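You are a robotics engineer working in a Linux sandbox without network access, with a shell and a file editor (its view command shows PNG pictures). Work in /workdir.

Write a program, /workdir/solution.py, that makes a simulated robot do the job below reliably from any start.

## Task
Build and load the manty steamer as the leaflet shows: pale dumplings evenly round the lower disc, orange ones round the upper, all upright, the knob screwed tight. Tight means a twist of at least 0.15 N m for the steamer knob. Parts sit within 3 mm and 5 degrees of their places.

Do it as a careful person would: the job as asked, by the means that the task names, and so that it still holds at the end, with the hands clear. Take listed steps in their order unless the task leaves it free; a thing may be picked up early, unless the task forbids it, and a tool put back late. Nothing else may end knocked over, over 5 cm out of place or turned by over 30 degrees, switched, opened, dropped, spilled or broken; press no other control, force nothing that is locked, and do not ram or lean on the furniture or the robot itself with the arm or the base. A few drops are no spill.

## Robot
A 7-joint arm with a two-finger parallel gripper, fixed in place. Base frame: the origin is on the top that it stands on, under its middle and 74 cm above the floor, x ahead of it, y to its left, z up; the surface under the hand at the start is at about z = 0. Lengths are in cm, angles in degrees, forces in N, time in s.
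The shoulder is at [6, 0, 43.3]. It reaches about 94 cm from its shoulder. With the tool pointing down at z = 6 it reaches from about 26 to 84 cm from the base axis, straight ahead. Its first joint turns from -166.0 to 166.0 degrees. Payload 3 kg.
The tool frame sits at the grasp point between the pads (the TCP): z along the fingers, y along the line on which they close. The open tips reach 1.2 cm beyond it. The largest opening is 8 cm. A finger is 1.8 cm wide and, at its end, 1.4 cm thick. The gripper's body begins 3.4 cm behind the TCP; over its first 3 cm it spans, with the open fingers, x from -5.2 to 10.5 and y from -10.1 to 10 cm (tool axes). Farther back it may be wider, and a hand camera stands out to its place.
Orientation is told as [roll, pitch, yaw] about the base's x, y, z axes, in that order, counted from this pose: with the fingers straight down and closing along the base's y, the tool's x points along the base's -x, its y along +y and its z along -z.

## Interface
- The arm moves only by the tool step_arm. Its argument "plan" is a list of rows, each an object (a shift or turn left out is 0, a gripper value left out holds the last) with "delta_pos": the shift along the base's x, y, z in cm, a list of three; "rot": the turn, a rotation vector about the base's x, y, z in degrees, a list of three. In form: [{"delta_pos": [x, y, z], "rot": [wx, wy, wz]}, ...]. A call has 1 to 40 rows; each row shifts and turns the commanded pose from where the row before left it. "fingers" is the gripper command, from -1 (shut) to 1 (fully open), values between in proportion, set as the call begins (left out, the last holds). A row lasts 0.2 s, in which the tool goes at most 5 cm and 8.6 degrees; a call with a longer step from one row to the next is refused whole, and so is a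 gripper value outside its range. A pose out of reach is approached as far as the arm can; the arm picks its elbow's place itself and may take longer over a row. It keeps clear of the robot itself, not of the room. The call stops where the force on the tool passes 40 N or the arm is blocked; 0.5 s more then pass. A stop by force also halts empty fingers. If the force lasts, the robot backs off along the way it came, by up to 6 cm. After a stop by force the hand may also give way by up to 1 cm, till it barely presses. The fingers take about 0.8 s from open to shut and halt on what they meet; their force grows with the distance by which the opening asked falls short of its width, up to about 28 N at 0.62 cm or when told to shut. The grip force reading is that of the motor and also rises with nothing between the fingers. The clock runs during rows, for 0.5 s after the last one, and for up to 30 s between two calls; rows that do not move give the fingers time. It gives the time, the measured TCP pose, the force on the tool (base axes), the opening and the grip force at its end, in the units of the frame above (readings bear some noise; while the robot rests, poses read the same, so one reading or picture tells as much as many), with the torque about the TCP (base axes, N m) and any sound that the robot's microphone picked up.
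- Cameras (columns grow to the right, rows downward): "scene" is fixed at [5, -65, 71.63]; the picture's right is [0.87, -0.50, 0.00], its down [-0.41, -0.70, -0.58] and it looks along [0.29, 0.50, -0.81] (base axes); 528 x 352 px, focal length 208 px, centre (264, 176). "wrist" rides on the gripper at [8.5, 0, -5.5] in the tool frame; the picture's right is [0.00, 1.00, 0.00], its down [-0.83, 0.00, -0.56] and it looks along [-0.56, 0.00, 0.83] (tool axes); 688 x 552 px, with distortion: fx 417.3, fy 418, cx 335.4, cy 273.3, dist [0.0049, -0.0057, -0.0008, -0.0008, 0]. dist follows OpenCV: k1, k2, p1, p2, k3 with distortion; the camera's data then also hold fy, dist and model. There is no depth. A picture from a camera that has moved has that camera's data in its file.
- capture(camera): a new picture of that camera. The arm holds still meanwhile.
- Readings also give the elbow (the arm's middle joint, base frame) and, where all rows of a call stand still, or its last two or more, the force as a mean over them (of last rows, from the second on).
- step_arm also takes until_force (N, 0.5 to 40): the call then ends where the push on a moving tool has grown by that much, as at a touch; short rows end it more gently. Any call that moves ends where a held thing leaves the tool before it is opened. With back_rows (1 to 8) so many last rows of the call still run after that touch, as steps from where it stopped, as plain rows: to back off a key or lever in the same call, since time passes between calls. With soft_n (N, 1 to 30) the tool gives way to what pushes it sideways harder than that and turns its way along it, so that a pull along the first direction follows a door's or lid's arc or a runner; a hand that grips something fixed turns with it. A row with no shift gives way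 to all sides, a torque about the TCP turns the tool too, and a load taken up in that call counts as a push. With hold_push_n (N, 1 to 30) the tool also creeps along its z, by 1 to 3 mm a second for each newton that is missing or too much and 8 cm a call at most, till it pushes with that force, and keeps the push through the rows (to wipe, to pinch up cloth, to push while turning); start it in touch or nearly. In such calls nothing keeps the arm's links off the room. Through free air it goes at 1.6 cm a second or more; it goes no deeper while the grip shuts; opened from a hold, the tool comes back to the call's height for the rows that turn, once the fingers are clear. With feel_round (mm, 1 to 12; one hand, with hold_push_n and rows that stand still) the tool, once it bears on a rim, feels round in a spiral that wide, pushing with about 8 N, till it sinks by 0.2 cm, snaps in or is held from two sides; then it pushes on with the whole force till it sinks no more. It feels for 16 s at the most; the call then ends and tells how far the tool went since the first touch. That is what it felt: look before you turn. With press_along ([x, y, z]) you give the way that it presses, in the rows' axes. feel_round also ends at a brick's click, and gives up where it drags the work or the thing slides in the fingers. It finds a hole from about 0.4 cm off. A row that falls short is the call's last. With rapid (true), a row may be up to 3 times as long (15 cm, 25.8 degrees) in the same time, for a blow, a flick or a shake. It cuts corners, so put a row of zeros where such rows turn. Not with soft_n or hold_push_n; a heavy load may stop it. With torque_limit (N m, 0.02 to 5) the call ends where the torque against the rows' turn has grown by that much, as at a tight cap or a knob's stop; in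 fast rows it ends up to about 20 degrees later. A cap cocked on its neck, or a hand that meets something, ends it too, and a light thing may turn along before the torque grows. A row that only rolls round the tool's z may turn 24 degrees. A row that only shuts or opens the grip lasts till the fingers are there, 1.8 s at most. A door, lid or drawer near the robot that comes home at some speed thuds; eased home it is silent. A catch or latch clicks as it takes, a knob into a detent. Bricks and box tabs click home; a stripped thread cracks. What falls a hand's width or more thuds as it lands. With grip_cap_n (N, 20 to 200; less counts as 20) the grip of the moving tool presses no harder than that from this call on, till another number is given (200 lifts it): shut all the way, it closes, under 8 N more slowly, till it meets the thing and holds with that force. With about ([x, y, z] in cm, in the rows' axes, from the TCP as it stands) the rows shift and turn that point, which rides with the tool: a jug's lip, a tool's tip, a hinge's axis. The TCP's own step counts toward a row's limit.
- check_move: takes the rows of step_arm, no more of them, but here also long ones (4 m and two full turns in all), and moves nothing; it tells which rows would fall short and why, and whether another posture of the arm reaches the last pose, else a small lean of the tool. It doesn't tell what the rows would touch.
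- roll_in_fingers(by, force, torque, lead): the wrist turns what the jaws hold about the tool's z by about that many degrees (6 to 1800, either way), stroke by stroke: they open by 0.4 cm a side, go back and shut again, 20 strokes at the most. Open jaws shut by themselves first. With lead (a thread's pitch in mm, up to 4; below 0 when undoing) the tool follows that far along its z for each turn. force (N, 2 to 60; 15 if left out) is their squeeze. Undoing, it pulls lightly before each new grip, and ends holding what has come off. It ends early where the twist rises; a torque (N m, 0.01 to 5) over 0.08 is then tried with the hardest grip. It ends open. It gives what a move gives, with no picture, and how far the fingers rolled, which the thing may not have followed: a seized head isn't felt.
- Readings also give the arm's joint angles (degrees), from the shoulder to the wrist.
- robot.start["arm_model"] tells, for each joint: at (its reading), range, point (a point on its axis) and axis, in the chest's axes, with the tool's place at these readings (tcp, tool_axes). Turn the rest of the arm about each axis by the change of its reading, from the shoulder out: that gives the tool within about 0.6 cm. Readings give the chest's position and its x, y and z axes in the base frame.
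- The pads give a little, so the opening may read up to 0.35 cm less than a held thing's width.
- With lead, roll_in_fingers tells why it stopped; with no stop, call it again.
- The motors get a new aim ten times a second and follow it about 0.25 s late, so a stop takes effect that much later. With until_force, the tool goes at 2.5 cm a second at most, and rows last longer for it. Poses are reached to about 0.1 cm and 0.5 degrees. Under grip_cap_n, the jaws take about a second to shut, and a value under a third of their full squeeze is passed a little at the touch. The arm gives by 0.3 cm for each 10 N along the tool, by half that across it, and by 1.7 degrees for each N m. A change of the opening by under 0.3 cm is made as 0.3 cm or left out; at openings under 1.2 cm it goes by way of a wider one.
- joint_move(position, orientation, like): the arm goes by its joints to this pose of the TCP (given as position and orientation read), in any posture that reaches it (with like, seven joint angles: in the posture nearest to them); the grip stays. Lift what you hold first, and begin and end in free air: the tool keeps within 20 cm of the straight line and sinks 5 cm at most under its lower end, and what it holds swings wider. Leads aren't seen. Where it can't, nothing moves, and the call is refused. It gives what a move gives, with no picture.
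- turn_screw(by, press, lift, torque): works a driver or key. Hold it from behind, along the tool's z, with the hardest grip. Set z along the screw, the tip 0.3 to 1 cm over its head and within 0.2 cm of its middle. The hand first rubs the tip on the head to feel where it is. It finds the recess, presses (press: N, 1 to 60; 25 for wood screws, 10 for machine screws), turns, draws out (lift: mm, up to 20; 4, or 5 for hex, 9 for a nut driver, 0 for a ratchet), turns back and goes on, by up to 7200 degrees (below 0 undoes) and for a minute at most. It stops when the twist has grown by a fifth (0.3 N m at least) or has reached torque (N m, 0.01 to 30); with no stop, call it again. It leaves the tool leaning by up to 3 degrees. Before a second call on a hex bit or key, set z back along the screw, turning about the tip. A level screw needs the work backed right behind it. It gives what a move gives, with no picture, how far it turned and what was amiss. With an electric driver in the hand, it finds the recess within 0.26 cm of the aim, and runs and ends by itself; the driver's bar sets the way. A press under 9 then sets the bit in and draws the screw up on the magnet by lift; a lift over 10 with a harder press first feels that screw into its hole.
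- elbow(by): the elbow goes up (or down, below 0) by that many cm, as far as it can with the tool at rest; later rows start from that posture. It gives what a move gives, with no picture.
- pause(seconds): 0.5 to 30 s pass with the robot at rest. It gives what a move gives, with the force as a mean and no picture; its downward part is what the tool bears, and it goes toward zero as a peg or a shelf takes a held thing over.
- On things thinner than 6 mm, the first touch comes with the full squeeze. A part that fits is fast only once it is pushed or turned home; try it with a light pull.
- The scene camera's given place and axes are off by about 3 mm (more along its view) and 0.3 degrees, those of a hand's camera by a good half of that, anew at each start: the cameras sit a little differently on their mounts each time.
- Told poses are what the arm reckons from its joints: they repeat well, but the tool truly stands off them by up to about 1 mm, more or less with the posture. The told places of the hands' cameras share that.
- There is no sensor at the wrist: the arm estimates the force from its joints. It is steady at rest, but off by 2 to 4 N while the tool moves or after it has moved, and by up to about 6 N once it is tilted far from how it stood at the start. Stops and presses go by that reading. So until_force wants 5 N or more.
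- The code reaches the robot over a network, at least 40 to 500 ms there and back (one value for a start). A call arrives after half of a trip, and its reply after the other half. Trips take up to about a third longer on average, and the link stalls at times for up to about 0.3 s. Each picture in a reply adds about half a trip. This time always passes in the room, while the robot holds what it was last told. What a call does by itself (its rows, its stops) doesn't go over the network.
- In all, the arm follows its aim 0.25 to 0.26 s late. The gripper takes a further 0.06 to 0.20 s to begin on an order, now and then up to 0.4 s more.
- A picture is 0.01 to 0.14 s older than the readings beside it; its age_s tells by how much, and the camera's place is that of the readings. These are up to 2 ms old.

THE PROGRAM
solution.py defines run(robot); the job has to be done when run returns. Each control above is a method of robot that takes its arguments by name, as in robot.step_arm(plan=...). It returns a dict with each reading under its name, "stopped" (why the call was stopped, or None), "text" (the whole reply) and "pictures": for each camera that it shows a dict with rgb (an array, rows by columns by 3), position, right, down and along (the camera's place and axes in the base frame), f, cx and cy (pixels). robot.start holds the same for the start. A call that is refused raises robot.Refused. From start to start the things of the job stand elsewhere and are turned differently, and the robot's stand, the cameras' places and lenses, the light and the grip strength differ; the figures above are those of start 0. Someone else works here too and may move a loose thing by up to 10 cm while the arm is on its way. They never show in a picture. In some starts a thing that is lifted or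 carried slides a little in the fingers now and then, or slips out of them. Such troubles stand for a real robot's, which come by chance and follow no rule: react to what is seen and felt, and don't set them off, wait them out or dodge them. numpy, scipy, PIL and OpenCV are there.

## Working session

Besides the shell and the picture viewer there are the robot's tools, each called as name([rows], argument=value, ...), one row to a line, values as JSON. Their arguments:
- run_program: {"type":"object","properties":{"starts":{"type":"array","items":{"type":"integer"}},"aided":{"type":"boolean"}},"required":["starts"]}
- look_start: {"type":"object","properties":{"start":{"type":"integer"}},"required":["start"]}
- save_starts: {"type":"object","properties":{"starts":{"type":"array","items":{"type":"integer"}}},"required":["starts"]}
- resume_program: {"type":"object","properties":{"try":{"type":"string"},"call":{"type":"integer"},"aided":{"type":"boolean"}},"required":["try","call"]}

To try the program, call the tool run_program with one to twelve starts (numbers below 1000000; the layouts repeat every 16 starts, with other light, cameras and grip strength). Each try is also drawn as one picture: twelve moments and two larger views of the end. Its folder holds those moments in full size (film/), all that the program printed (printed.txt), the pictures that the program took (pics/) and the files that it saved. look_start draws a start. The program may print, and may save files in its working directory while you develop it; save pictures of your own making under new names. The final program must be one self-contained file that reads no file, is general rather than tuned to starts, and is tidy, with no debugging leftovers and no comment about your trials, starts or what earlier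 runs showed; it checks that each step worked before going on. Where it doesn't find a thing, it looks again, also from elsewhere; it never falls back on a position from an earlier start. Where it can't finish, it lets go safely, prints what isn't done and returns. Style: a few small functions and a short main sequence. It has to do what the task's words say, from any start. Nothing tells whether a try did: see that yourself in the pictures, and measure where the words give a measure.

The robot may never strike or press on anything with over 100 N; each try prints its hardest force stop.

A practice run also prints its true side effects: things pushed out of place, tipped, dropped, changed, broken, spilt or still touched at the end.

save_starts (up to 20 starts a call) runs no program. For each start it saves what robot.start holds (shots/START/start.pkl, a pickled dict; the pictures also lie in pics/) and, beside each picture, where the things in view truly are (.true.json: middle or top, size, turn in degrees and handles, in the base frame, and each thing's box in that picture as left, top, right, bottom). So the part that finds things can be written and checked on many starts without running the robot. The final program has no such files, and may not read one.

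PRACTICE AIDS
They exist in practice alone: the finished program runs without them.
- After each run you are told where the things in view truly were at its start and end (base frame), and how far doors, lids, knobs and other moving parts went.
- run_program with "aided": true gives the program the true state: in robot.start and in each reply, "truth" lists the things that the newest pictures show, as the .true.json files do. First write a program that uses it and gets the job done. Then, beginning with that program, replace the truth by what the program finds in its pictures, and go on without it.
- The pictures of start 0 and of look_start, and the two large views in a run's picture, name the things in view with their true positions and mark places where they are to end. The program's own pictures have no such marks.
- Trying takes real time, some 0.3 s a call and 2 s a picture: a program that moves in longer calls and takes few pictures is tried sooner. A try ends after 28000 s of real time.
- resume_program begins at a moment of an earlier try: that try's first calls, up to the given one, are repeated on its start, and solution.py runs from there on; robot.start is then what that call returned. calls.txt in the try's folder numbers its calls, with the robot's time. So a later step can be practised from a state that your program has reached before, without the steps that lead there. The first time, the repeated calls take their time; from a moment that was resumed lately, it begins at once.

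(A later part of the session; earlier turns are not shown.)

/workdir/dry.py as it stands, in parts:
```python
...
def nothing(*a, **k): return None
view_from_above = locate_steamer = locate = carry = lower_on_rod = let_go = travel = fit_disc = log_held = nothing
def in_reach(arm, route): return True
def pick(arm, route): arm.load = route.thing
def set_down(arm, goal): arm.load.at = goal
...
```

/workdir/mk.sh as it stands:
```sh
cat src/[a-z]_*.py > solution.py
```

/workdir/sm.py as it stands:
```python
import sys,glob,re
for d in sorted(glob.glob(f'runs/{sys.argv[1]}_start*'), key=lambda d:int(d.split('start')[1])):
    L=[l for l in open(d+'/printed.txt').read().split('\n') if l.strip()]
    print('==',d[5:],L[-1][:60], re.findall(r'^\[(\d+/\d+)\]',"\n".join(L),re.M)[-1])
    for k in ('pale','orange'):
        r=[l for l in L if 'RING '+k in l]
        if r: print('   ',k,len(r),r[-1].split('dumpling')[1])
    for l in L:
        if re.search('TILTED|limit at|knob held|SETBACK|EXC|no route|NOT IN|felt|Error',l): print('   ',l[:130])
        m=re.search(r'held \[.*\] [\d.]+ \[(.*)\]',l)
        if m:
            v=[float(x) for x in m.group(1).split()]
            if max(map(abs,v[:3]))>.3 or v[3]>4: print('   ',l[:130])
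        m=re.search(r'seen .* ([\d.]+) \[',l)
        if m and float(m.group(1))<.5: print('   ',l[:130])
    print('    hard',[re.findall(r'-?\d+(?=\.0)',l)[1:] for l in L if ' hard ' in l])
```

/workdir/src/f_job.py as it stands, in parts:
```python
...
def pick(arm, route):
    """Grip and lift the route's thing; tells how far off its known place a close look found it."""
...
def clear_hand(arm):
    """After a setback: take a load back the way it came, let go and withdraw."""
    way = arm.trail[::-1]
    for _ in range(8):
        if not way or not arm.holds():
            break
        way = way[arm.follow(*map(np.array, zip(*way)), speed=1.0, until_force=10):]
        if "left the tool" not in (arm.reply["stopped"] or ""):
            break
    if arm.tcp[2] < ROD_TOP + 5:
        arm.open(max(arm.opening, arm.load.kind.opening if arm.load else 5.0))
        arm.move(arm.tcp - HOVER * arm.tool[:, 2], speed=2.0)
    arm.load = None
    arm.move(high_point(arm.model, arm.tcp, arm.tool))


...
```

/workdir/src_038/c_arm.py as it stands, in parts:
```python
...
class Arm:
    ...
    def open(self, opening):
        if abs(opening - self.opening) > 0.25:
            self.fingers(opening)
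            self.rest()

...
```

```bash
cd /workdir && python - <<'EOF'
p='src/f_job.py'; s=open(p).read()
s=s.replace('''        if "left the tool" not in (arm.reply["stopped"] or ""):
            break
''','''        if "force" in (arm.reply["stopped"] or "") and np.linalg.norm(arm.tcp - arm.trail[0][0]) < 5:
            break
''')
open(p,'w').write(s)
p='dry.py'; s=open(p).read()
s=s.replace("log_held = nothing","log_held = see_load = nothing").replace("def pick(arm, route): arm.load = route.thing","def pick(arm, route): arm.load = route.thing; return np.zeros(3)")
open(p,'w').write(s)
EOF
sh mk.sh; nproc; seq 0 15 | xargs -P 4 -n 2 python dry.py | cut -c1-330 | sed 's/ \(pa\|or\):[^ ]*//g'
```

```text
2
6 14 di:t56h-75>-105l22c11 di:t50h-150>-105l22c8 kn:t0h-75>-53l21c1 30s
4 14 di:t56h-8>-45l22c10 di:t50h-105>-53l22c8 kn:t0h142>165l21c2 31s
0 14 di:t56h-67>-112l22c11 di:t50h-142>-105l22c8 kn:t0h82>105l21c1 31s
2 14 di:t56h-22>-60l22c11 NO-pa pa*27,31:t-35h-172>-158l8c49 di:t50h-90>-52l22c8 kn:t0h-52>-30l21c1 44s
5 14 di:t56h-60>-105l22c11 di:t50h-142>-105l22c8 kn:t0h45>68l21c1 30s
1 14 di:t56h-67>-98l22c10 di:t50h-150>-105l22c8 kn:t0h68>82l21c2 31s
7 14 di:t56h-83>-52l22c11 di:t50h-15>22l22c6 NO-kn kn*34,-30:t30h82>38l14c12 kn:t0h-8>30l21c7 36s
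3 14 di:t56h-15>-60l22c11 di:t50h-112>-60l22c9 kn:t0h105>120l21c6 30s
8 14 di:t56h-67>-105l22c10 di:t50h-165>-105l22c9 kn:t0h-98>-75l21c1 33s
12 14 di:t56h-67>-97l22c10 di:t50h-135>-105l22c7 kn:t0h38>53l21c1 34s
10 14 kn*48,24:t51h-15>-82l19c10 di:t56h-30>-23l22c11 di:t50h30>60l22c7 kn:t0h-135>-165l21c32 46s
14 14 di:t56h-15>-60l22c11 di:t50h-105>-60l22c8 kn:t0h-15>7l21c1 34s
9 14 di:t56h-15>-52l22c10 di:t50h-112>-60l22c9 kn:t0h-30>-8l21c1 35s
13 14 or*41,-36:t37h150>-30l8c30/0.4 di:t56h-75>-105l22c11 di:t50h-165>-105l22c9 kn:t0h-60>-45l21c1 35s
15 14 di:t56h-22>-52l22c10 di:t50h-75>-53l22c7 kn:t0h-45>-22l21c1 29s
11 14 di:t56h-75>-105l22c11 di:t50h-128>-98l22c7 kn:t0h-112>-82l21c1 30s
```

run_program(starts=[27,11,12,15,16,18,19,20,21,22,23,24], aided=true)

```text
start 27: the program ran to its end; ended at 2158 s after 1150 calls; force stops 0; side effects: none; picture: runs/042_start27/film.png
truly, at the start (base frame, cm): steamer stand middle [54.7, -17.1, 7.4], turned -34.0 degrees; steamer disc middle [37.5, 1.6, 2.8], turned -68.0 degrees; meat dumpling middle [18.4, -18.7, 3.1], turned -57.0 degrees; meat dumpling middle [22.9, -26.0, 3.1], turned -7.0 degrees; meat dumpling middle [27.9, -33.1, 3.1], turned 43.0 degrees; meat dumpling middle [26.7, -18.4, 3.1], turned 93.0 degrees; meat dumpling middle [31.3, -25.8, 3.1], turned 143.0 degrees; steamer disc middle [78.7, -27.2, 2.8], turned -36.0 degrees; pumpkin dumpling middle [57.7, -40.3, 2.8], turned -51.0 degrees; pumpkin dumpling middle [62.9, -47.2, 2.8], turned -1.0 degrees; pumpkin dumpling middle [68.6, -53.8, 2.8], turned 49.0 degrees; pumpkin dumpling middle [66.0, -39.3, 2.8], turned 99.0 degrees; pumpkin dumpling middle [71.3, -46.1, 2.8], turned 149.0 degrees; steamer knob middle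 [41.8, -36.8, 1.9], turned -78.0 degrees; steamer leaflet middle [78.6, 5.1, 13.3], turned -45.0 degrees
truly, at the end (base frame, cm): steamer disc middle [54.5, -17.2, 5.0], turned -103.0 degrees; meat dumpling middle [53.8, -23.3, 4.4], turned -20.0 degrees; meat dumpling middle [48.6, -18.4, 4.4], turned -14.0 degrees; steamer disc middle [54.5, -17.2, 10.6], turned -10.0 degrees; pumpkin dumpling middle [60.2, -19.8, 9.7], turned -48.0 degrees; pumpkin dumpling middle [53.7, -23.3, 9.7], turned 54.0 degrees; pumpkin dumpling middle [48.6, -18.4, 9.7], turned 96.0 degrees; pumpkin dumpling middle [58.7, -12.8, 9.7], turned -140.0 degrees; pumpkin dumpling middle [51.5, -11.8, 9.7], turned 141.0 degrees; steamer knob middle [54.5, -17.2, 15.2], turned -87.0 degrees; steamer leaflet middle [78.6, 5.1, 13.3], turned -45.0 degrees; meat dumpling board middle [25.9, -24.0, 0.6], turned -57.0 degrees; pumpkin dumpling board middle [65.7, -44.9, 0.6], turned -51.0 degrees

start 11: the program ran to its end; ended at 2695 s after 1506 calls; force stops 0; side effects: none; picture: runs/042_start11/film.png
truly, at the start (base frame, cm): steamer stand middle [54.7, -17.1, 7.4], turned -34.0 degrees; steamer disc middle [37.5, 1.6, 2.8], turned -68.0 degrees; meat dumpling middle [18.4, -18.7, 3.1], turned -57.0 degrees; meat dumpling middle [22.9, -26.0, 3.1], turned -7.0 degrees; meat dumpling middle [27.9, -33.1, 3.1], turned 43.0 degrees; meat dumpling middle [26.7, -18.4, 3.1], turned 93.0 degrees; meat dumpling middle [31.3, -25.8, 3.1], turned 143.0 degrees; steamer disc middle [78.7, -27.2, 2.8], turned -36.0 degrees; pumpkin dumpling middle [57.7, -40.3, 2.8], turned -51.0 degrees; pumpkin dumpling middle [62.9, -47.2, 2.8], turned -1.0 degrees; pumpkin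 dumpling middle [68.6, -53.8, 2.8], turned 49.0 degrees; pumpkin dumpling middle [66.0, -39.3, 2.8], turned 99.0 degrees; pumpkin dumpling middle [71.3, -46.1, 2.8], turned 149.0 degrees; steamer knob middle [41.8, -36.8, 1.9], turned -78.0 degrees; steamer leaflet middle [78.6, 5.1, 13.3], turned -45.0 degrees; meat dumpling board middle [25.9, -24.0, 0.6], turned -57.0 degrees
truly, at the end (base frame, cm): steamer disc middle [54.7, -17.1, 10.6], turned -6.0 degrees; steamer knob middle [41.4, -37.6, 1.9], turned -86.0 degrees; meat dumpling board middle [25.9, -24.0, 0.6], turned -57.0 degrees; pumpkin dumpling board middle [65.7, -44.9, 0.6], turned -51.0 degrees

start 12: the program ran to its end; ended at 207 s after 130 calls; force stops 0; side effects: none; picture: runs/042_start12/film.png
truly, at the start (base frame, cm): steamer stand middle [55.4, -17.5, 7.4], turned -39.0 degrees; steamer disc middle [41.1, 3.4, 2.8], turned -50.0 degrees; meat dumpling middle [22.2, -14.7, 3.1], turned -70.0 degrees; meat dumpling middle [24.9, -22.9, 3.1], turned -20.0 degrees; meat dumpling middle [28.1, -31.0, 3.1], turned 30.0 degrees; meat dumpling middle [30.4, -16.4, 3.1], turned 80.0 degrees; meat dumpling middle [33.2, -24.6, 3.1], turned 130.0 degrees; steamer disc middle [76.6, -31.8, 2.8], turned -44.0 degrees; pumpkin dumpling middle [52.7, -47.8, 2.8], turned -34.0 degrees; pumpkin dumpling middle [59.7, -52.8, 2.8], turned 16.0 degrees; pumpkin dumpling middle [67.1, -57.4, 2.8], turned 66.0 degrees; pumpkin dumpling middle [60.2, -44.3, 2.8], turned 116.0 degrees; pumpkin dumpling middle [67.4, -49.3, 2.8], turned 166.0 degrees; steamer knob middle [50.5, -34.3, 1.9], turned -29.0 degrees; meat dumpling board middle [28.3, -21.7, 0.6], turned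 -70.0 degrees
truly, at the end (base frame, cm): steamer stand middle [55.4, -17.5, 7.4], turned -39.0 degrees; steamer disc middle [55.5, -17.6, 5.0], turned -80.0 degrees; meat dumpling middle [22.2, -14.7, 3.1], turned -70.0 degrees; meat dumpling middle [24.9, -22.9, 3.1], turned -20.0 degrees; meat dumpling middle [28.1, -31.0, 3.1], turned 30.0 degrees; meat dumpling middle [30.4, -16.4, 3.1], turned 80.0 degrees; meat dumpling middle [33.2, -24.6, 3.1], turned 130.0 degrees; steamer disc middle [76.6, -31.8, 2.8], turned -44.0 degrees; pumpkin dumpling middle [52.7, -47.8, 2.8], turned -34.0 degrees; pumpkin dumpling middle [59.7, -52.8, 2.8], turned 16.0 degrees; pumpkin dumpling middle [67.1, -57.4, 2.8], turned 66.0 degrees; pumpkin dumpling middle [60.2, -44.3, 2.8], turned 116.0 degrees; pumpkin dumpling middle [67.4, -49.3, 2.8], turned 166.0 degrees; steamer knob middle [50.5, -34.3, 1.9], turned -29.0 degrees; steamer leaflet middle [69.3, 7.9, 13.3], turned -48.0 degrees; meat dumpling board middle [28.3, -21.7, 0.6], turned -70.0 degrees

start 15: the program ran to its end; ended at 1682 s after 855 calls; force stops 0; side effects: none; picture: runs/042_start15/film.png
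truly, at the start (base frame, cm): steamer stand middle [50.6, 24.7, 7.4], turned 1.0 degrees; steamer disc middle [28.3, 27.5, 2.8], turned 6.0 degrees; meat dumpling middle [25.9, 1.8, 3.1], turned 1.0 degrees; meat dumpling middle [34.5, 1.8, 3.1], turned 51.0 degrees; meat dumpling middle [43.2, 2.2, 3.1], turned 101.0 degrees; meat dumpling middle [30.1, 9.0, 3.1], turned 151.0 degrees; meat dumpling middle [38.8, 9.0, 3.1], turned -159.0 degrees; steamer disc middle [72.4, 35.9, 2.8], turned -13.0 degrees; pumpkin dumpling middle [69.8, 8.5, 2.8], turned -7.0 degrees; pumpkin dumpling middle [78.3, 7.2, 2.8], turned 43.0 degrees; pumpkin dumpling middle [86.9, 6.5, 2.8], turned 93.0 degrees; pumpkin dumpling middle [74.9, 15.0, 2.8], turned 143.0 degrees; pumpkin dumpling middle [83.5, 13.8, 2.8], turned -167.0 degrees; steamer knob middle [51.8, 5.1, 1.9], turned 30.0 degrees; meat dumpling board middle [34.5, 5.4, 0.6], turned 1.0 degrees; pumpkin dumpling board middle [78.7, 10.8, 0.6], turned -7.0 degrees
truly, at the end (base frame, cm): steamer disc middle [50.5, 24.7, 5.0], turned -40.0 degrees; steamer disc middle [50.5, 24.7, 10.6], turned -5.0 degrees; pumpkin dumpling middle [56.5, 26.1, 9.7], turned -7.0 degrees; pumpkin dumpling middle [53.6, 19.5, 9.7], turned 103.0 degrees; pumpkin dumpling middle [46.5, 20.1, 9.7], turned 97.0 degrees; pumpkin dumpling middle [51.0, 30.9, 9.7], turned 180.0 degrees; pumpkin dumpling middle [44.8, 27.1, 9.7], turned -152.0 degrees; steamer knob middle [50.5, 24.7, 15.2], turned -1.0 degrees; meat dumpling board middle [34.5, 5.4, 0.6], turned 1.0 degrees; steamer leaflet middle [52.0, 59.2, 13.3], turned 0.0 degrees; pumpkin dumpling board middle [78.7, 10.8, 0.6], turned -7.0 degrees

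start 16: the program ran to its end; ended at 1597 s after 856 calls; force stops 0; side effects: none; picture: runs/042_start16/film.png
truly, at the start (base frame, cm): steamer stand middle [52.9, -18.7, 7.4], turned -27.0 degrees; steamer disc middle [38.3, 6.9, 2.8], turned -72.0 degrees; meat dumpling middle [17.0, -15.6, 3.1], turned -44.0 degrees; meat dumpling middle [23.1, -21.7, 3.1], turned 6.0 degrees; meat dumpling middle [29.6, -27.4, 3.1], turned 56.0 degrees; meat dumpling middle [25.0, -13.4, 3.1], turned 106.0 degrees; meat dumpling middle [31.2, -19.5, 3.1], turned 156.0 degrees; steamer disc middle [79.9, -31.0, 2.8], turned -45.0 degrees; pumpkin dumpling middle [56.1, -44.0, 2.8], turned -34.0 degrees; pumpkin dumpling middle [63.1, -49.0, 2.8], turned 16.0 degrees; pumpkin dumpling middle [70.5, -53.6, 2.8], turned 66.0 degrees; pumpkin dumpling middle [63.7, -40.5, 2.8], turned 116.0 degrees; pumpkin dumpling middle [70.8, -45.5, 2.8], turned 166.0 degrees; steamer knob middle [41.6, -31.3, 1.9], turned -28.0 degrees; meat dumpling board middle [25.6, -19.1, 0.6], turned -44.0 degrees; pumpkin dumpling board middle [65.2, -46.0, 0.6], turned -34.0 degrees
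truly, at the end (base frame, cm): steamer disc middle [52.8, -18.5, 5.0], turned -133.0 degrees; meat dumpling middle [50.6, -24.2, 4.4], turned -47.0 degrees; meat dumpling middle [46.7, -18.4, 4.4], turned -27.0 degrees; steamer disc middle [52.8, -18.5, 10.6], turned -24.0 degrees; pumpkin dumpling middle [57.6, -22.4, 9.7], turned -65.0 degrees; pumpkin dumpling middle [50.6, -24.3, 9.7], turned 51.0 degrees; pumpkin dumpling middle [46.6, -18.3, 9.7], turned 104.0 degrees; pumpkin dumpling middle [57.9, -15.1, 9.7], turned -162.0 degrees; pumpkin dumpling middle [51.0, -12.6, 9.7], turned 173.0 degrees; steamer knob middle [52.7, -18.6, 15.2], turned -59.0 degrees; steamer leaflet middle [81.9, -0.2, 13.3], turned -47.0 degrees; meat dumpling board middle [25.6, -19.1, 0.6], turned -44.0 degrees; pumpkin dumpling board middle [65.2, -46.0, 0.6], turned -34.0 degrees

start 18: the program ran to its end; ended at 2066 s after 1341 calls; force stops 0; side effects: none; picture: runs/042_start18/film.png
truly, at the start (base frame, cm): steamer stand middle [52.9, 26.9, 7.4], turned 31.0 degrees; steamer disc middle [24.0, 28.4, 2.8], turned 19.0 degrees; meat dumpling middle [18.1, -0.1, 3.1], turned -2.0 degrees; meat dumpling middle [26.7, -0.6, 3.1], turned 48.0 degrees; meat dumpling middle [35.4, -0.7, 3.1], turned 98.0 degrees; meat dumpling middle [22.7, 6.8, 3.1], turned 148.0 degrees; meat dumpling middle [31.4, 6.4, 3.1], turned -162.0 degrees; steamer disc middle [77.0, 37.2, 2.8], turned 2.0 degrees; pumpkin dumpling middle [73.8, 3.0, 2.8], turned 21.0 degrees; pumpkin dumpling middle [81.9, 5.9, 2.8], turned 71.0 degrees; pumpkin dumpling middle [89.9, 9.2, 2.8], turned 121.0 degrees; pumpkin dumpling middle [75.3, 11.2, 2.8], turned 171.0 degrees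; pumpkin dumpling middle [83.5, 14.2, 2.8], turned -139.0 degrees; steamer knob middle [48.5, 7.3, 1.9], turned -30.0 degrees; meat dumpling board middle [26.9, 3.0, 0.6], turned -2.0 degrees
truly, at the end (base frame, cm): steamer disc middle [52.9, 27.0, 5.0], turned -19.0 degrees; meat dumpling middle [46.8, 27.6, 4.4], turned -65.0 degrees; steamer disc middle [52.9, 26.9, 10.6], turned 40.0 degrees; pumpkin dumpling middle [58.3, 30.0, 9.7], turned 6.0 degrees; pumpkin dumpling middle [57.4, 22.7, 9.7], turned 116.0 degrees; pumpkin dumpling middle [50.3, 21.4, 9.7], turned -164.0 degrees; pumpkin dumpling middle [51.6, 32.9, 9.7], turned 142.0 degrees; pumpkin dumpling middle [46.8, 27.6, 9.7], turned -108.0 degrees; steamer knob middle [49.0, 6.9, 1.9], turned -48.0 degrees; meat dumpling board middle [26.9, 3.0, 0.6], turned -2.0 degrees

start 19: the program ran to its end; ended at 1415 s after 775 calls; force stops 0; side effects: none; picture: runs/042_start19/film.png
truly, at the start (base frame, cm): steamer stand middle [53.9, 24.1, 7.4], turned -28.0 degrees; steamer disc middle [22.9, 33.1, 2.8], turned -2.0 degrees; meat dumpling middle [18.6, 9.1, 3.1], turned -9.0 degrees; meat dumpling middle [27.0, 7.6, 3.1], turned 41.0 degrees; meat dumpling middle [35.7, 6.6, 3.1], turned 91.0 degrees; meat dumpling middle [23.9, 15.5, 3.1], turned 141.0 degrees; meat dumpling middle [32.5, 14.1, 3.1], turned -169.0 degrees; steamer disc middle [81.9, 35.5, 2.8], turned 14.0 degrees; pumpkin dumpling middle [71.1, 9.3, 2.8], turned -16.0 degrees; pumpkin dumpling middle [79.3, 6.8, 2.8], turned 34.0 degrees; pumpkin dumpling middle [87.7, 4.7, 2.8], turned 84.0 degrees; pumpkin dumpling middle [77.1, 15.0, 2.8], turned 134.0 degrees; pumpkin dumpling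 middle [85.5, 12.6, 2.8], turned -176.0 degrees; steamer knob middle [58.1, 8.3, 1.9], turned -9.0 degrees; meat dumpling board middle [27.6, 11.2, 0.6], turned -9.0 degrees; steamer leaflet middle [44.7, 56.9, 13.3], turned 6.0 degrees
truly, at the end (base frame, cm): steamer disc middle [53.8, 24.2, 5.0], turned -57.0 degrees; meat dumpling middle [49.9, 19.3, 4.4], turned -24.0 degrees; meat dumpling middle [57.2, 19.1, 4.3], turned 48.0 degrees; steamer disc middle [53.7, 24.2, 10.6], turned 71.0 degrees; pumpkin dumpling middle [59.7, 25.9, 9.7], turned -12.0 degrees; pumpkin dumpling middle [57.2, 19.0, 9.7], turned 91.0 degrees; pumpkin dumpling middle [49.9, 19.3, 9.7], turned 125.0 degrees; pumpkin dumpling middle [54.0, 30.4, 9.7], turned 116.0 degrees; pumpkin dumpling middle [48.0, 26.3, 9.7], turned -180.0 degrees; steamer knob middle [53.8, 24.2, 15.2], turned -41.0 degrees; steamer leaflet middle [44.7, 56.9, 13.3], turned 6.0 degrees; meat dumpling board middle [27.6, 11.2, 0.6], turned -9.0 degrees; pumpkin dumpling board middle [80.3, 10.3, 0.6], turned -16.0 degrees

start 20: the program ran to its end; ended at 1609 s after 883 calls; force stops 0; side effects: none; picture: runs/042_start20/film.png
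truly, at the start (base frame, cm): steamer stand middle [48.1, 21.7, 7.4], turned -2.0 degrees; steamer disc middle [26.6, 35.2, 2.8], turned 7.0 degrees; meat dumpling middle [23.0, -0.2, 3.1], turned -5.0 degrees; meat dumpling middle [31.5, -1.1, 3.1], turned 45.0 degrees; meat dumpling middle [40.2, -1.5, 3.1], turned 95.0 degrees; meat dumpling middle [27.8, 6.6, 3.1], turned 145.0 degrees; meat dumpling middle [36.5, 5.7, 3.1], turned -165.0 degrees; steamer disc middle [78.9, 36.9, 2.8], turned -4.0 degrees; pumpkin dumpling middle [68.8, 9.6, 2.8], turned -16.0 degrees; pumpkin dumpling middle [77.0, 7.0, 2.8], turned 34.0 degrees; pumpkin dumpling middle [85.4, 4.8, 2.8], turned 84.0 degrees; pumpkin dumpling middle [74.9, 15.2, 2.8], turned 134.0 degrees; pumpkin dumpling middle [83.3, 12.7, 2.8], turned -176.0 degrees; steamer knob middle [54.0, 6.1, 1.9], turned -30.0 degrees; meat dumpling board middle [31.8, 2.5, 0.6], turned -5.0 degrees
truly, at the end (base frame, cm): steamer disc middle [47.9, 21.7, 5.0], turned -36.0 degrees; meat dumpling middle [51.5, 16.6, 4.4], turned 21.0 degrees; meat dumpling middle [44.3, 16.7, 4.4], turned 18.0 degrees; steamer disc middle [47.9, 21.6, 10.6], turned 39.0 degrees; pumpkin dumpling middle [53.9, 23.5, 9.7], turned -12.0 degrees; pumpkin dumpling middle [51.6, 16.6, 9.7], turned 114.0 degrees; pumpkin dumpling middle [44.3, 16.8, 9.7], turned 111.0 degrees; pumpkin dumpling middle [47.9, 27.7, 9.7], turned 86.0 degrees; pumpkin dumpling middle [42.0, 23.6, 9.7], turned -156.0 degrees; steamer knob middle [48.0, 21.6, 15.2], turned -52.0 degrees; meat dumpling board middle [31.8, 2.5, 0.6], turned -5.0 degrees; steamer leaflet middle [52.8, 59.1, 13.3], turned 0.0 degrees; pumpkin dumpling board middle [78.0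, 10.4, 0.6], turned -16.0 degrees

start 21: the program ran to its end; ended at 1343 s after 753 calls; force stops 0; side effects: none; picture: runs/042_start21/film.png
truly, at the start (base frame, cm): steamer stand middle [55.7, -17.4, 7.4], turned -31.0 degrees; steamer disc middle [41.1, 9.3, 2.8], turned -55.0 degrees; meat dumpling middle [19.3, -6.8, 3.1], turned -45.0 degrees; meat dumpling middle [25.3, -13.0, 3.1], turned 5.0 degrees; meat dumpling middle [31.7, -18.9, 3.1], turned 55.0 degrees; meat dumpling middle [27.4, -4.8, 3.1], turned 105.0 degrees; meat dumpling middle [33.5, -10.9, 3.1], turned 155.0 degrees; steamer disc middle [80.7, -29.1, 2.8], turned -52.0 degrees; pumpkin dumpling middle [56.9, -44.3, 2.8], turned -56.0 degrees; pumpkin dumpling middle [61.6, -51.5, 2.8], turned -6.0 degrees; pumpkin dumpling middle [66.7, -58.5, 2.8], turned 44.0 degrees; pumpkin dumpling middle [65.2, -43.8, 2.8], turned 94.0 degrees; pumpkin dumpling middle [70.0, -51.1, 2.8], turned 144.0 degrees; steamer knob middle [41.8, -29.1, 1.9], turned -73.0 degrees; meat dumpling board middle [27.8, -10.4, 0.6], turned -45.0 degrees; steamer leaflet middle [78.6, 5.1, 13.3], turned -45.0 degrees
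truly, at the end (base frame, cm): steamer disc middle [55.7, -17.3, 5.0], turned -112.0 degrees; meat dumpling middle [54.2, -23.2, 4.4], turned 32.0 degrees; meat dumpling middle [49.5, -17.7, 4.4], turned 30.0 degrees; steamer disc middle [55.7, -17.3, 10.6], turned -28.0 degrees; pumpkin dumpling middle [61.1, -20.6, 9.7], turned -53.0 degrees; pumpkin dumpling middle [60.5, -13.3, 9.7], turned 71.0 degrees; pumpkin dumpling middle [53.4, -11.6, 9.7], turned 32.0 degrees; pumpkin dumpling middle [54.3, -23.3, 9.7], turned 90.0 degrees; pumpkin dumpling middle [49.6, -17.7, 9.7], turned -146.0 degrees; steamer knob middle [55.7, -17.3, 15.2], turned -101.0 degrees; steamer leaflet middle [78.6, 5.1, 13.3], turned -45.0 degrees; meat dumpling board middle [27.8, -10.4, 0.6], turned -45.0 degrees

start 22: the program ran to its end; ended at 1461 s after 815 calls; force stops 0; side effects: none; picture: runs/042_start22/film.png
truly, at the start (base frame, cm): steamer stand middle [56.6, -18.9, 7.4], turned -59.0 degrees; steamer disc middle [38.9, 0.0, 2.8], turned -74.0 degrees; meat dumpling middle [20.2, -18.1, 3.1], turned -49.0 degrees; meat dumpling middle [25.6, -24.8, 3.1], turned 1.0 degrees; meat dumpling middle [31.5, -31.2, 3.1], turned 51.0 degrees; meat dumpling middle [28.4, -16.8, 3.1], turned 101.0 degrees; meat dumpling middle [34.0, -23.4, 3.1], turned 151.0 degrees; steamer disc middle [81.2, -32.5, 2.8], turned -49.0 degrees; pumpkin dumpling middle [57.2, -42.8, 2.8], turned -59.0 degrees; pumpkin dumpling middle [61.5, -50.2, 2.8], turned -9.0 degrees; pumpkin dumpling middle [66.3, -57.5, 2.8], turned 41.0 degrees; pumpkin dumpling middle [65.5, -42.8, 2.8], turned 91.0 degrees; pumpkin dumpling middle [69.9, -50.2, 2.8], turned 141.0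 degrees; steamer knob middle [47.9, -36.2, 1.9], turned -64.0 degrees; steamer leaflet middle [76.7, 2.8, 13.3], turned -45.0 degrees
truly, at the end (base frame, cm): steamer disc middle [56.5, -18.7, 5.0], turned -112.0 degrees; meat dumpling middle [55.3, -24.8, 4.4], turned -22.0 degrees; meat dumpling middle [50.4, -19.5, 4.4], turned -17.0 degrees; steamer disc middle [56.5, -18.7, 10.6], turned -11.0 degrees; pumpkin dumpling middle [62.0, -21.7, 9.7], turned -51.0 degrees; pumpkin dumpling middle [55.4, -24.8, 9.7], turned 51.0 degrees; pumpkin dumpling middle [50.5, -19.5, 9.7], turned 93.0 degrees; pumpkin dumpling middle [61.1, -14.4, 9.7], turned 60.0 degrees; pumpkin dumpling middle [53.8, -13.1, 9.7], turned 164.0 degrees; steamer knob middle [56.5, -18.8, 15.2], turned -84.0 degrees; steamer leaflet middle [76.7, 2.8, 13.3], turned -45.0 degrees; meat dumpling board middle [28.4, -22.4, 0.6], turned -49.0 degrees; pumpkin dumpling board middle [64.6, -48.4, 0.6], turned -59.0 degrees

start 23: the program ran to its end; ended at 2016 s after 1163 calls; force stops 0; side effects: none; picture: runs/042_start23/film.png
truly, at the start (base frame, cm): steamer stand middle [41.2, -3.6, 7.4], turned -140.0 degrees; steamer disc middle [68.3, 2.5, 2.8], turned -134.0 degrees; meat dumpling middle [56.9, 27.6, 3.1], turned -148.0 degrees; meat dumpling middle [49.5, 23.2, 3.1], turned -98.0 degrees; meat dumpling middle [42.3, 18.4, 3.1], turned -48.0 degrees; meat dumpling middle [57.0, 19.3, 3.1], turned 2.0 degrees; meat dumpling middle [49.6, 14.8, 3.1], turned 52.0 degrees; steamer disc middle [34.2, -27.9, 2.8], turned -135.0 degrees; pumpkin dumpling middle [14.5, -14.8, 2.8], turned -133.0 degrees; pumpkin dumpling middle [8.6, -21.0, 2.8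], turned -83.0 degrees; pumpkin dumpling middle [2.9, -27.6, 2.8], turned -33.0 degrees; pumpkin dumpling middle [16.9, -22.7, 2.8], turned 17.0 degrees; pumpkin dumpling middle [10.9, -29.1, 2.8], turned 67.0 degrees; steamer knob middle [27.5, 9.1, 1.9], turned -148.0 degrees; meat dumpling board middle [51.4, 20.2, 0.6], turned -148.0 degrees
truly, at the end (base frame, cm): steamer disc middle [41.1, -3.5, 5.0], turned -158.0 degrees; steamer disc middle [41.1, -3.5, 10.6], turned -109.0 degrees; pumpkin dumpling middle [47.1, -4.6, 9.7], turned -100.0 degrees; pumpkin dumpling middle [42.0, -9.6, 9.7], turned -65.0 degrees; pumpkin dumpling middle [35.5, -6.2, 9.7], turned -112.0 degrees; pumpkin dumpling middle [44.1, 1.8, 9.7], turned 140.0 degrees; pumpkin dumpling middle [36.8, 0.9, 9.7], turned -109.0 degrees; steamer knob middle [41.1, -3.5, 15.2], turned 179.0 degrees; meat dumpling board middle [51.4, 20.2, 0.6], turned -148.0 degrees; steamer leaflet middle [65.2, -32.2, 13.3], turned -134.0 degrees

start 24: the program ran to its end; ended at 1613 s after 944 calls; force stops 0; side effects: none; picture: runs/042_start24/film.png
truly, at the start (base frame, cm): steamer stand middle [52.6, -17.3, 7.4], turned -34.0 degrees; steamer disc middle [38.9, 4.7, 2.8], turned -65.0 degrees; meat dumpling middle [17.9, -16.3, 3.1], turned -46.0 degrees; meat dumpling middle [23.7, -22.6, 3.1], turned 4.0 degrees; meat dumpling middle [29.9, -28.7, 3.1], turned 54.0 degrees; meat dumpling middle [26.0, -14.5, 3.1], turned 104.0 degrees; meat dumpling middle [31.9, -20.8, 3.1], turned 154.0 degrees; steamer disc middle [81.6, -35.6, 2.8], turned -78.0 degrees; pumpkin dumpling middle [53.2, -44.7, 2.8], turned -53.0 degrees; pumpkin dumpling middle [58.2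, -51.8, 2.8], turned -3.0 degrees; pumpkin dumpling middle [63.6, -58.6, 2.8], turned 47.0 degrees; pumpkin dumpling middle [61.5, -43.9, 2.8], turned 97.0 degrees; pumpkin dumpling middle [66.6, -51.0, 2.8], turned 147.0 degrees; steamer knob middle [39.3, -33.5, 1.9], turned -75.0 degrees; meat dumpling board middle [26.3, -20.1, 0.6], turned -46.0 degrees; pumpkin dumpling board middle [61.1, -49.6, 0.6], turned -53.0 degrees
truly, at the end (base frame, cm): steamer disc middle [52.6, -17.1, 5.0], turned -105.0 degrees; meat dumpling middle [56.4, -12.4, 4.4], turned 169.0 degrees; meat dumpling middle [49.3, -11.9, 4.4], turned -170.0 degrees; steamer disc middle [52.6, -17.1, 10.6], turned -20.0 degrees; pumpkin dumpling middle [58.4, -19.4, 9.7], turned -47.0 degrees; pumpkin dumpling middle [52.2, -23.2, 9.7], turned 63.0 degrees; pumpkin dumpling middle [46.7, -18.5, 9.7], turned 127.0 degrees; pumpkin dumpling middle [56.6, -12.4, 9.7], turned 140.0 degrees; pumpkin dumpling middle [49.2, -11.7, 9.7], turned 175.0 degrees; steamer knob middle [52.5, -17.1, 15.2], turned -80.0 degrees; steamer leaflet middle [78.2, 4.5, 13.3], turned -47.0 degrees; meat dumpling board middle [26.3, -20.1, 0.6], turned -46.0 degrees
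```

```bash
cd /workdir && python sm.py 042
```

```text
== 042_start11 Not done: knob on the rod, knob tight 1501/290
    pale 6  [0.14 0.02 0.02 0.02 0.05] [0.11, 0.1, 0.06, 0.04, 0.07]
    orange 21  [0.18 0.16 0.1  0.19 0.09] [0.14, 0.08, 0.04, 0.07, 0.03]
    [652/67]      knob held [-0.02 -0.04  0.  ] 0.0 [ 41.8 -36.7  17.6   0.  -78. ]
    [652/67]      knob held [-0.02 -0.04  0.  ] 0.0 [ 41.8 -36.7  17.6   0.  -78. ]
    [652/67] SETBACK the knob has slid in the fingers
    [759/87]      knob held [0.03 0.07 0.  ] 0.0 [ 41.7 -36.8  17.5   0.  -78. ]
    [759/87]      knob held [0.03 0.07 0.  ] 0.0 [ 41.7 -36.8  17.5   0.  -78. ]
    [759/87] SETBACK the knob has slid in the fingers
    [821/104]      knob held [-0.03 -0.05  0.  ] 0.0 [ 41.7 -36.9  17.6   0.  -78. ]
    [821/104]      knob held [-0.03 -0.05  0.  ] 0.0 [ 41.7 -36.9  17.6   0.  -78. ]
    [821/104] SETBACK the knob has slid in the fingers
    [883/120] SETBACK stopped in row 9: the held thing left the tool; the commanded pose is now the measured one
    [941/137]      knob held [0.13 0.3  0.  ] 0.0 [ 41.7 -37.1  17.1   0.  -86. ]
    [941/137]      knob held [0.13 0.3  0.  ] 0.0 [ 41.7 -37.1  17.1   0.  -86. ]
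    [941/137] SETBACK the knob has slid in the fingers
    [1003/154]      knob held [0.04 0.04 0.  ] 0.0 [ 41.6 -37.   17.6   1.  -87. ]
    [1003/154]      knob held [0.04 0.04 0.  ] 0.0 [ 41.6 -37.   17.6   1.  -87. ]
    [1003/154] SETBACK the knob has slid in the fingers
    [1065/171]      knob held [-0.05 -0.03  0.  ] 0.0 [ 41.6 -37.1  17.6   0.  -86. ]
    [1065/171]      knob held [-0.05 -0.03  0.  ] 0.0 [ 41.6 -37.1  17.6   0.  -86. ]
    [1065/171] SETBACK the knob has slid in the fingers
    [1127/188]      knob held [-0.04 -0.03  0.  ] 0.0 [ 41.6 -37.2  17.7   0.  -86. ]
    [1127/188]      knob held [-0.04 -0.03  0.  ] 0.0 [ 41.6 -37.2  17.7   0.  -86. ]
    [1127/188] SETBACK the knob has slid in the fingers
    [1189/205]      knob held [-0.01  0.01  0.  ] 0.0 [ 41.6 -37.3  17.6   0.  -86. ]
    [1189/205]      knob held [-0.01  0.01  0.  ] 0.0 [ 41.6 -37.3  17.6   0.  -86. ]
    [1189/205] SETBACK the knob has slid in the fingers
    [1251/222]      knob held [-0.05 -0.04  0.  ] 0.0 [ 41.5 -37.5  17.6   1.  -86. ]
    [1251/222]      knob held [-0.05 -0.04  0.  ] 0.0 [ 41.5 -37.5  17.6   1.  -86. ]
    [1251/222] SETBACK the knob has slid in the fingers
    [1313/239]      knob held [-0.03 -0.08  0.  ] 0.0 [ 41.5 -37.3  17.6   0.  -86. ]
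    [1313/239]      knob held [-0.03 -0.08  0.  ] 0.0 [ 41.5 -37.3  17.6   0.  -86. ]
    [1313/239] SETBACK the knob has slid in the fingers
    [1375/256]      knob held [0.02 0.01 0.  ] 0.0 [ 41.4 -37.4  17.6   0.  -86. ]
    [1375/256]      knob held [0.02 0.01 0.  ] 0.0 [ 41.4 -37.4  17.6   0.  -86. ]
    [1375/256] SETBACK the knob has slid in the fingers
    [1437/273]      knob held [-0.02 -0.05  0.  ] 0.0 [ 41.4 -37.6  17.6   1.  -87. ]
    [1437/273]      knob held [-0.02 -0.05  0.  ] 0.0 [ 41.4 -37.6  17.6   1.  -87. ]
    [1437/273] SETBACK the knob has slid in the fingers
    [1499/290]      knob held [-0.05 -0.08  0.  ] 0.0 [ 41.3 -37.6  17.6   0.  -87. ]
    [1499/290]      knob held [-0.05 -0.08  0.  ] 0.0 [ 41.3 -37.6  17.6   0.  -87. ]
    [1499/290] SETBACK the knob has slid in the fingers
    hard []
== 042_start12 cv2.error: OpenCV(4.12.0) /io/opencv/modules/imgproc/src/img 130/37
    [62/18] SETBACK stopped in row 9: the held thing left the tool; the commanded pose is now the measured one
    [123/36]   seen stand 0.167 [ 55.04 -17.2   -0.  ] err [-0.36  0.3  -0.  ] [  0. -39.]
    [123/36] SETBACK the stand is not where it was
    [130/37] EXC File "solution.py", line 179, in edge_score
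    hard []
== 042_start15 The steamer is built and loaded, and its knob is tight. 851/88
    pale 7  [0.17 0.14 0.06 0.04 0.06] [0.16, 0.12, 0.08, 0.09, 0.13]
    orange 7  [0.11 0.11 0.13 0.2  0.13] [0.02, 0.14, 0.02, 0.12, 0.07]
    [185/30]   seen pale dumpling 0.275 [34.95  0.97  1.2 ] err [-3.15 -6.43  0.  ] [ 0. 51.]
    [185/30] SETBACK the pale dumpling is not where it was
    [705/82]      knob held [0.03 0.   0.  ] 0.718 [51.8  5.1 17.6  1.  30. ]
    [705/82]      knob held [0.03 0.   0.  ] 0.718 [51.8  5.1 17.6  1.  30. ]
    [708/83]      knob held [0.07 0.04 0.  ] 0.74 [50.5 24.8 17.6  0.  52. ]
    [708/83]      knob held [0.07 0.04 0.  ] 0.74 [50.5 24.8 17.6  0.  52. ]
    hard [['8', '15'], ['-5', '-1']]
== 042_start16 The steamer is built and loaded, and its knob is tight. 852/87
    pale 6  [0.06 0.18 0.15 0.05 0.1 ] [0.09, 0.21, 0.13, 0.17, 0.16]
    orange 8  [0.08 0.08 0.02 0.04 0.11] [0.05, 0.11, 0.1, 0.1, 0.03]
    [137/27]   seen pale dumpling 0.492 [ 31.19 -19.47   1.2 ] err [-0.01  0.03  0.  ] [  0. 156.]
    [564/58] SETBACK the fingers began to press
    [713/81]      knob held [0.02 0.11 0.  ] 0.756 [ 41.6 -31.2  17.6   0.  -28. ]
    [713/81]      knob held [0.02 0.11 0.  ] 0.756 [ 41.6 -31.2  17.6   0.  -28. ]
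    [716/82]      knob held [-0.04  0.13  0.  ] 0.776 [ 52.9 -18.6  17.7   0.   -7. ]
    [716/82]      knob held [-0.04  0.13  0.  ] 0.776 [ 52.9 -18.6  17.7   0.   -7. ]
    hard [['-13', '-46'], ['-24', '-58']]
== 042_start18 Not done: knob on the rod, knob tight 1339/275
    pale 7  [0.04 0.12 0.12 0.17 0.19] [0.1, 0.14, 0.07, 0.2, 0.25]
    orange 20  [0.14 0.15 0.02 0.06 0.19] [0.08, 0.07, 0.03, 0.09, 0.16]
    [140/27]   seen pale dumpling 0.485 [31.41  6.44  1.2 ] err [0.01 0.04 0.  ] [   0. -162.]
    [275/35] no route pale dumpling [17.79 -0.22  1.2 ] [58.2  29.99  2.55]
    [466/51]   seen orange dumpling 0.0 [75.33 11.07  1.2 ] err [ 0.03 -0.13  0.  ] [  0. 171.]
    [466/51] SETBACK the orange dumpling is not where it was
    [760/83]      knob held [ 0.03 -0.02  0.  ] 0.0 [ 48.4   7.2  17.6   0.  -29. ]
    [760/83]      knob held [ 0.03 -0.02  0.  ] 0.0 [ 48.4   7.2  17.6   0.  -29. ]
    [760/83] SETBACK the knob has slid in the fingers
    [811/99]   seen knob 0.0 [48.42  7.27  0.  ] err [-0.08 -0.03  0.  ] [  0. -30.]
    [811/99] SETBACK the knob is not where it was
    [858/115]   seen knob 0.0 [48.41  7.27  0.  ] err [-0.09 -0.03  0.  ] [  0. -30.]
    [858/115] SETBACK the knob is not where it was
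    [905/131]   seen knob 0.0 [48.43  7.25  0.  ] err [-0.07 -0.05  0.  ] [  0. -30.]
    [905/131] SETBACK the knob is not where it was
    [952/147]   seen knob 0.0 [48.42  7.28  0.  ] err [-0.08 -0.02  0.  ] [  0. -30.]
    [952/147] SETBACK the knob is not where it was
    [999/163]   seen knob 0.0 [48.43  7.27  0.  ] err [-0.07 -0.03  0.  ] [  0. -30.]
    [999/163] SETBACK the knob is not where it was
    [1046/179]   seen knob 0.0 [48.44  7.26  0.  ] err [-0.06 -0.04  0.  ] [  0. -30.]
    [1046/179] SETBACK the knob is not where it was
    [1093/195]   seen knob 0.0 [48.42  7.28  0.  ] err [-0.08 -0.02  0.  ] [  0. -30.]
    [1093/195] SETBACK the knob is not where it was
    [1140/211]   seen knob 0.0 [48.41  7.26  0.  ] err [-0.09 -0.04  0.  ] [  0. -30.]
    [1140/211] SETBACK the knob is not where it was
    [1187/227]   seen knob 0.0 [48.44  7.28  0.  ] err [-0.06 -0.02  0.  ] [  0. -30.]
    [1187/227] SETBACK the knob is not where it was
    [1234/243]   seen knob 0.0 [48.44  7.27  0.  ] err [-0.06 -0.03  0.  ] [  0. -30.]
    [1234/243] SETBACK the knob is not where it was
    [1281/259]   seen knob 0.0 [48.42  7.3   0.  ] err [-0.08 -0.    0.  ] [  0. -30.]
    [1281/259] SETBACK the knob is not where it was
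    [1339/275] SETBACK stopped in row 9: the held thing left the tool; the commanded pose is now the measured one
    hard []
== 042_start19 The steamer is built and loaded, and its knob is tight. 771/69
    pale 6  [0.08 0.04 0.05 0.06 0.11] [0.06, 0.12, 0.05, 0.07, 0.18]
    orange 6  [0.11 0.07 0.1  0.1  0.04] [0.12, 0.1, 0.1, 0.05, 0.11]
    [626/63]      knob held [ 0.01 -0.03  0.  ] 0.733 [58.2  8.2 17.6  0.  -9. ]
    [626/63]      knob held [ 0.01 -0.03  0.  ] 0.733 [58.2  8.2 17.6  0.  -9. ]
    [629/64]      knob held [ 0.02 -0.08  0.  ] 0.722 [53.8 24.2 17.5  0.   6. ]
    [629/64]      knob held [ 0.02 -0.08  0.  ] 0.722 [53.8 24.2 17.5  0.   6. ]
    hard [['82', '-26'], ['71', '-41']]
== 042_start20 The steamer is built and loaded, and its knob is tight. 879/79
    pale 6  [0.11 0.05 0.03 0.05 0.03] [0.17, 0.03, 0.1, 0.09, 0.03]
    orange 9  [0.08 0.19 0.11 0.17 0.11] [0.02, 0.18, 0.08, 0.12, 0.13]
    [749/73]      knob held [-0.05  0.    0.  ] 0.655 [ 54.1   5.9  17.7   0.  -30. ]
    [749/73]      knob held [-0.05  0.    0.  ] 0.655 [ 54.1   5.9  17.7   0.  -30. ]
    [752/74]      knob held [-0.14  0.02  0.  ] 0.643 [48.  21.6 17.6  0.  -8. ]
    [752/74]      knob held [-0.14  0.02  0.  ] 0.643 [48.  21.6 17.6  0.  -8. ]
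    hard [['45', '-44'], ['39', '-52']]
== 042_start21 The steamer is built and loaded, and its knob is tight. 749/69
    pale 6  [0.1  0.05 0.05 0.09 0.18] [0.1, 0.05, 0.1, 0.08, 0.1]
    orange 6  [0.14 0.15 0.14 0.12 0.12] [0.12, 0.13, 0.1, 0.17, 0.05]
    [612/63]      knob held [0.02 0.04 0.  ] 0.715 [ 41.8 -28.6  17.6   0.  -73. ]
    [612/63]      knob held [0.02 0.04 0.  ] 0.715 [ 41.8 -28.6  17.6   0.  -73. ]
    [615/64]      knob held [ 0.05 -0.    0.  ] 0.701 [ 55.8 -17.3  17.7   0.  -51. ]
    [615/64]      knob held [ 0.05 -0.    0.  ] 0.701 [ 55.8 -17.3  17.7   0.  -51. ]
    hard [['-17', '-87'], ['-28', '-101']]
== 042_start22 The steamer is built and loaded, and its knob is tight. 811/73
    pale 6  [0.02 0.08 0.07 0.02 0.04] [0.04, 0.09, 0.02, 0.01, 0.01]
    orange 7  [0.07 0.16 0.19 0.14 0.08] [0.07, 0.01, 0.1, 0.09, 0.1]
    [537/57]      held [-0.37 -0.65  0.  ] 0.511 [  0.     0.12  -0.62   0.   172.  ]
    [583/60]      held [0.16 0.03 0.  ] 0.399 [  0.35   0.02  -0.1    0.   101.  ]
    [667/67]      knob held [-0.01  0.01  0.  ] 0.778 [ 47.6 -36.3  17.5   1.  -63. ]
    [667/67]      knob held [-0.01  0.01  0.  ] 0.778 [ 47.6 -36.3  17.5   1.  -63. ]
    [670/68]      knob held [-0.07  0.05  0.  ] 0.687 [ 56.6 -19.   17.5   1.  -41. ]
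    [670/68]      knob held [-0.07  0.05  0.  ] 0.687 [ 56.6 -19.   17.5   1.  -41. ]
    hard [['-4', '-75'], ['-11', '-84']]
== 042_start23 The steamer is built and loaded, and its knob is tight. 1159/173
    pale 6  [0.03 0.11 0.05 0.11 0.05] [0.06, 0.16, 0.12, 0.15, 0.04]
    orange 12  [0.1  0.09 0.04 0.16 0.1 ] [0.18, 0.06, 0.08, 0.07, 0.08]
    [591/61] no route knob [27.27  9.08  0.  ] [41.21 -3.57 14.8 ]
    [642/65]      knob held [0.01 0.01 0.  ] 0.0 [  64.1    8.9   17.6    0.  -125. ]
    [642/65]      knob held [0.01 0.01 0.  ] 0.0 [  64.1    8.9   17.6    0.  -125. ]
    [642/65] SETBACK the knob has slid in the fingers
    [701/82]      knob held [ 0.02 -0.    0.  ] 0.0 [  64.     9.    17.6    0.  -125. ]
    [701/82]      knob held [ 0.02 -0.    0.  ] 0.0 [  64.     9.    17.6    0.  -125. ]
    [701/82] SETBACK the knob has slid in the fingers
    [763/99]      knob held [ 0.02 -0.01  0.  ] 0.0 [  64.1    9.    17.6    1.  -126. ]
    [763/99]      knob held [ 0.02 -0.01  0.  ] 0.0 [  64.1    9.    17.6    1.  -126. ]
    [763/99] SETBACK the knob has slid in the fingers
    [825/116]      knob held [0.   0.01 0.  ] 0.0 [  64.1    9.    17.6    0.  -126. ]
    [825/116]      knob held [0.   0.01 0.  ] 0.0 [  64.1    9.    17.6    0.  -126. ]
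    [825/116] SETBACK the knob has slid in the fingers
    [887/133]      knob held [-0.04  0.01  0.  ] 0.0 [  64.1    9.    17.6    0.  -126. ]
    [887/133]      knob held [-0.04  0.01  0.  ] 0.0 [  64.1    9.    17.6    0.  -126. ]
    [887/133] SETBACK the knob has slid in the fingers
    [949/150]      knob held [-0.08  0.1   0.  ] 0.0 [  64.3    9.    17.7    0.  -127. ]
    [949/150]      knob held [-0.08  0.1   0.  ] 0.0 [  64.3    9.    17.7    0.  -127. ]
    [949/150] SETBACK the knob has slid in the fingers
    [1011/167]      knob held [-0.04  0.1   0.  ] 0.6 [  64.3    9.3   17.6    0.  -126. ]
    [1011/167]      knob held [-0.04  0.1   0.  ] 0.6 [  64.3    9.3   17.6    0.  -126. ]
    [1014/168]      knob held [-0.04  0.08  0.  ] 0.483 [  41.3   -3.5   17.6    0.  -141. ]
    [1014/168]      knob held [-0.04  0.08  0.  ] 0.483 [  41.3   -3.5   17.6    0.  -141. ]
    hard [['-105', '-173'], ['-109', '180']]
== 042_start24 The steamer is built and loaded, and its knob is tight. 940/120
    pale 6  [0.09 0.1  0.04 0.07 0.09] [0.08, 0.18, 0.07, 0.11, 0.07]
    orange 9  [0.08 0.22 0.05 0.13 0.09] [0.1, 0.28, 0.16, 0.04, 0.16]
    [131/27]   seen pale dumpling 0.491 [ 31.94 -20.79   1.2 ] err [0.04 0.01 0.  ] [  0. 154.]
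    [379/48] SETBACK the fingers began to press
    [673/80]      knob held [0.16 0.72 0.  ] 0.0 [ 39.3 -33.5  16.6   1.  -75. ]
    [673/80]      knob held [0.16 0.72 0.  ] 0.0 [ 39.3 -33.5  16.6   1.  -75. ]
    [673/80] SETBACK the knob has slid in the fingers
    [733/97]      knob held [0.01 0.   0.  ] 0.0 [ 39.1 -33.5  17.6   0.  -68. ]
    [733/97]      knob held [0.01 0.   0.  ] 0.0 [ 39.1 -33.5  17.6   0.  -68. ]
    [733/97] SETBACK the knob has slid in the fingers
    [793/114]      knob held [-0.01 -0.    0.  ] 0.765 [ 39.1 -33.5  17.6   0.  -68. ]
    [793/114]      knob held [-0.01 -0.    0.  ] 0.765 [ 39.1 -33.5  17.6   0.  -68. ]
    [796/115]      knob held [ 0.05 -0.04  0.  ] 0.715 [ 52.7 -17.3  17.6   0.  -46. ]
    [796/115]      knob held [ 0.05 -0.04  0.  ] 0.715 [ 52.7 -17.3  17.6   0.  -46. ]
    hard [['-19', '-75'], ['-20', '-80']]
== 042_start27 The steamer is built and loaded, and its knob is tight. 1146/171
    pale 6  [0.08 0.02 0.07 0.09 0.11] [0.03, 0.16, 0.04, 0.15, 0.19]
    orange 13  [0.16 0.18 0.03 0.09 0.07] [0.17, 0.16, 0.11, 0.17, 0.14]
    [617/63]      knob held [-0.05  0.    0.  ] 0.0 [ 41.8 -37.1  17.7   0.  -78. ]
    [617/63]      knob held [-0.05  0.    0.  ] 0.0 [ 41.8 -37.1  17.7   0.  -78. ]
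    [617/63] SETBACK the knob has slid in the fingers
    [679/80]      knob held [-0.01  0.    0.  ] 0.0 [ 41.8 -36.9  17.6   0.  -79. ]
    [679/80]      knob held [-0.01  0.    0.  ] 0.0 [ 41.8 -36.9  17.6   0.  -79. ]
    [679/80] SETBACK the knob has slid in the fingers
    [730/96]   seen knob 0.0 [ 40.89 -38.47   0.  ] err [5.59 0.33 0.  ] [  0. -78.]
    [730/96] SETBACK the knob is not where it was
    [785/113]      knob held [-0.06  0.05  0.  ] 0.0 [ 35.3 -38.8  17.6   0.  -78. ]
    [785/113]      knob held [-0.06  0.05  0.  ] 0.0 [ 35.3 -38.8  17.6   0.  -78. ]
    [785/113] SETBACK the knob has slid in the fingers
    [842/128] SETBACK the fingers began to press
    [900/145]      knob held [-0.04  0.05  0.  ] 0.0 [ 35.3 -39.   17.6   1.  -78. ]
    [900/145]      knob held [-0.04  0.05  0.  ] 0.0 [ 35.3 -39.   17.6   1.  -78. ]
    [900/145] SETBACK the knob has slid in the fingers
    [1007/165]      knob held [-0.02 -0.08  0.  ] 0.742 [ 35.2 -39.   17.6   0.  -78. ]
    [1007/165]      knob held [-0.02 -0.08  0.  ] 0.742 [ 35.2 -39.   17.6   0.  -78. ]
    [1010/166]      knob held [ 0.04 -0.08  0.  ] 0.742 [ 54.7 -17.2  17.6   1.  -48. ]
    [1010/166]      knob held [ 0.04 -0.08  0.  ] 0.742 [ 54.7 -17.2  17.6   1.  -48. ]
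    hard [['-8', '-84'], ['-10', '-87']]
```

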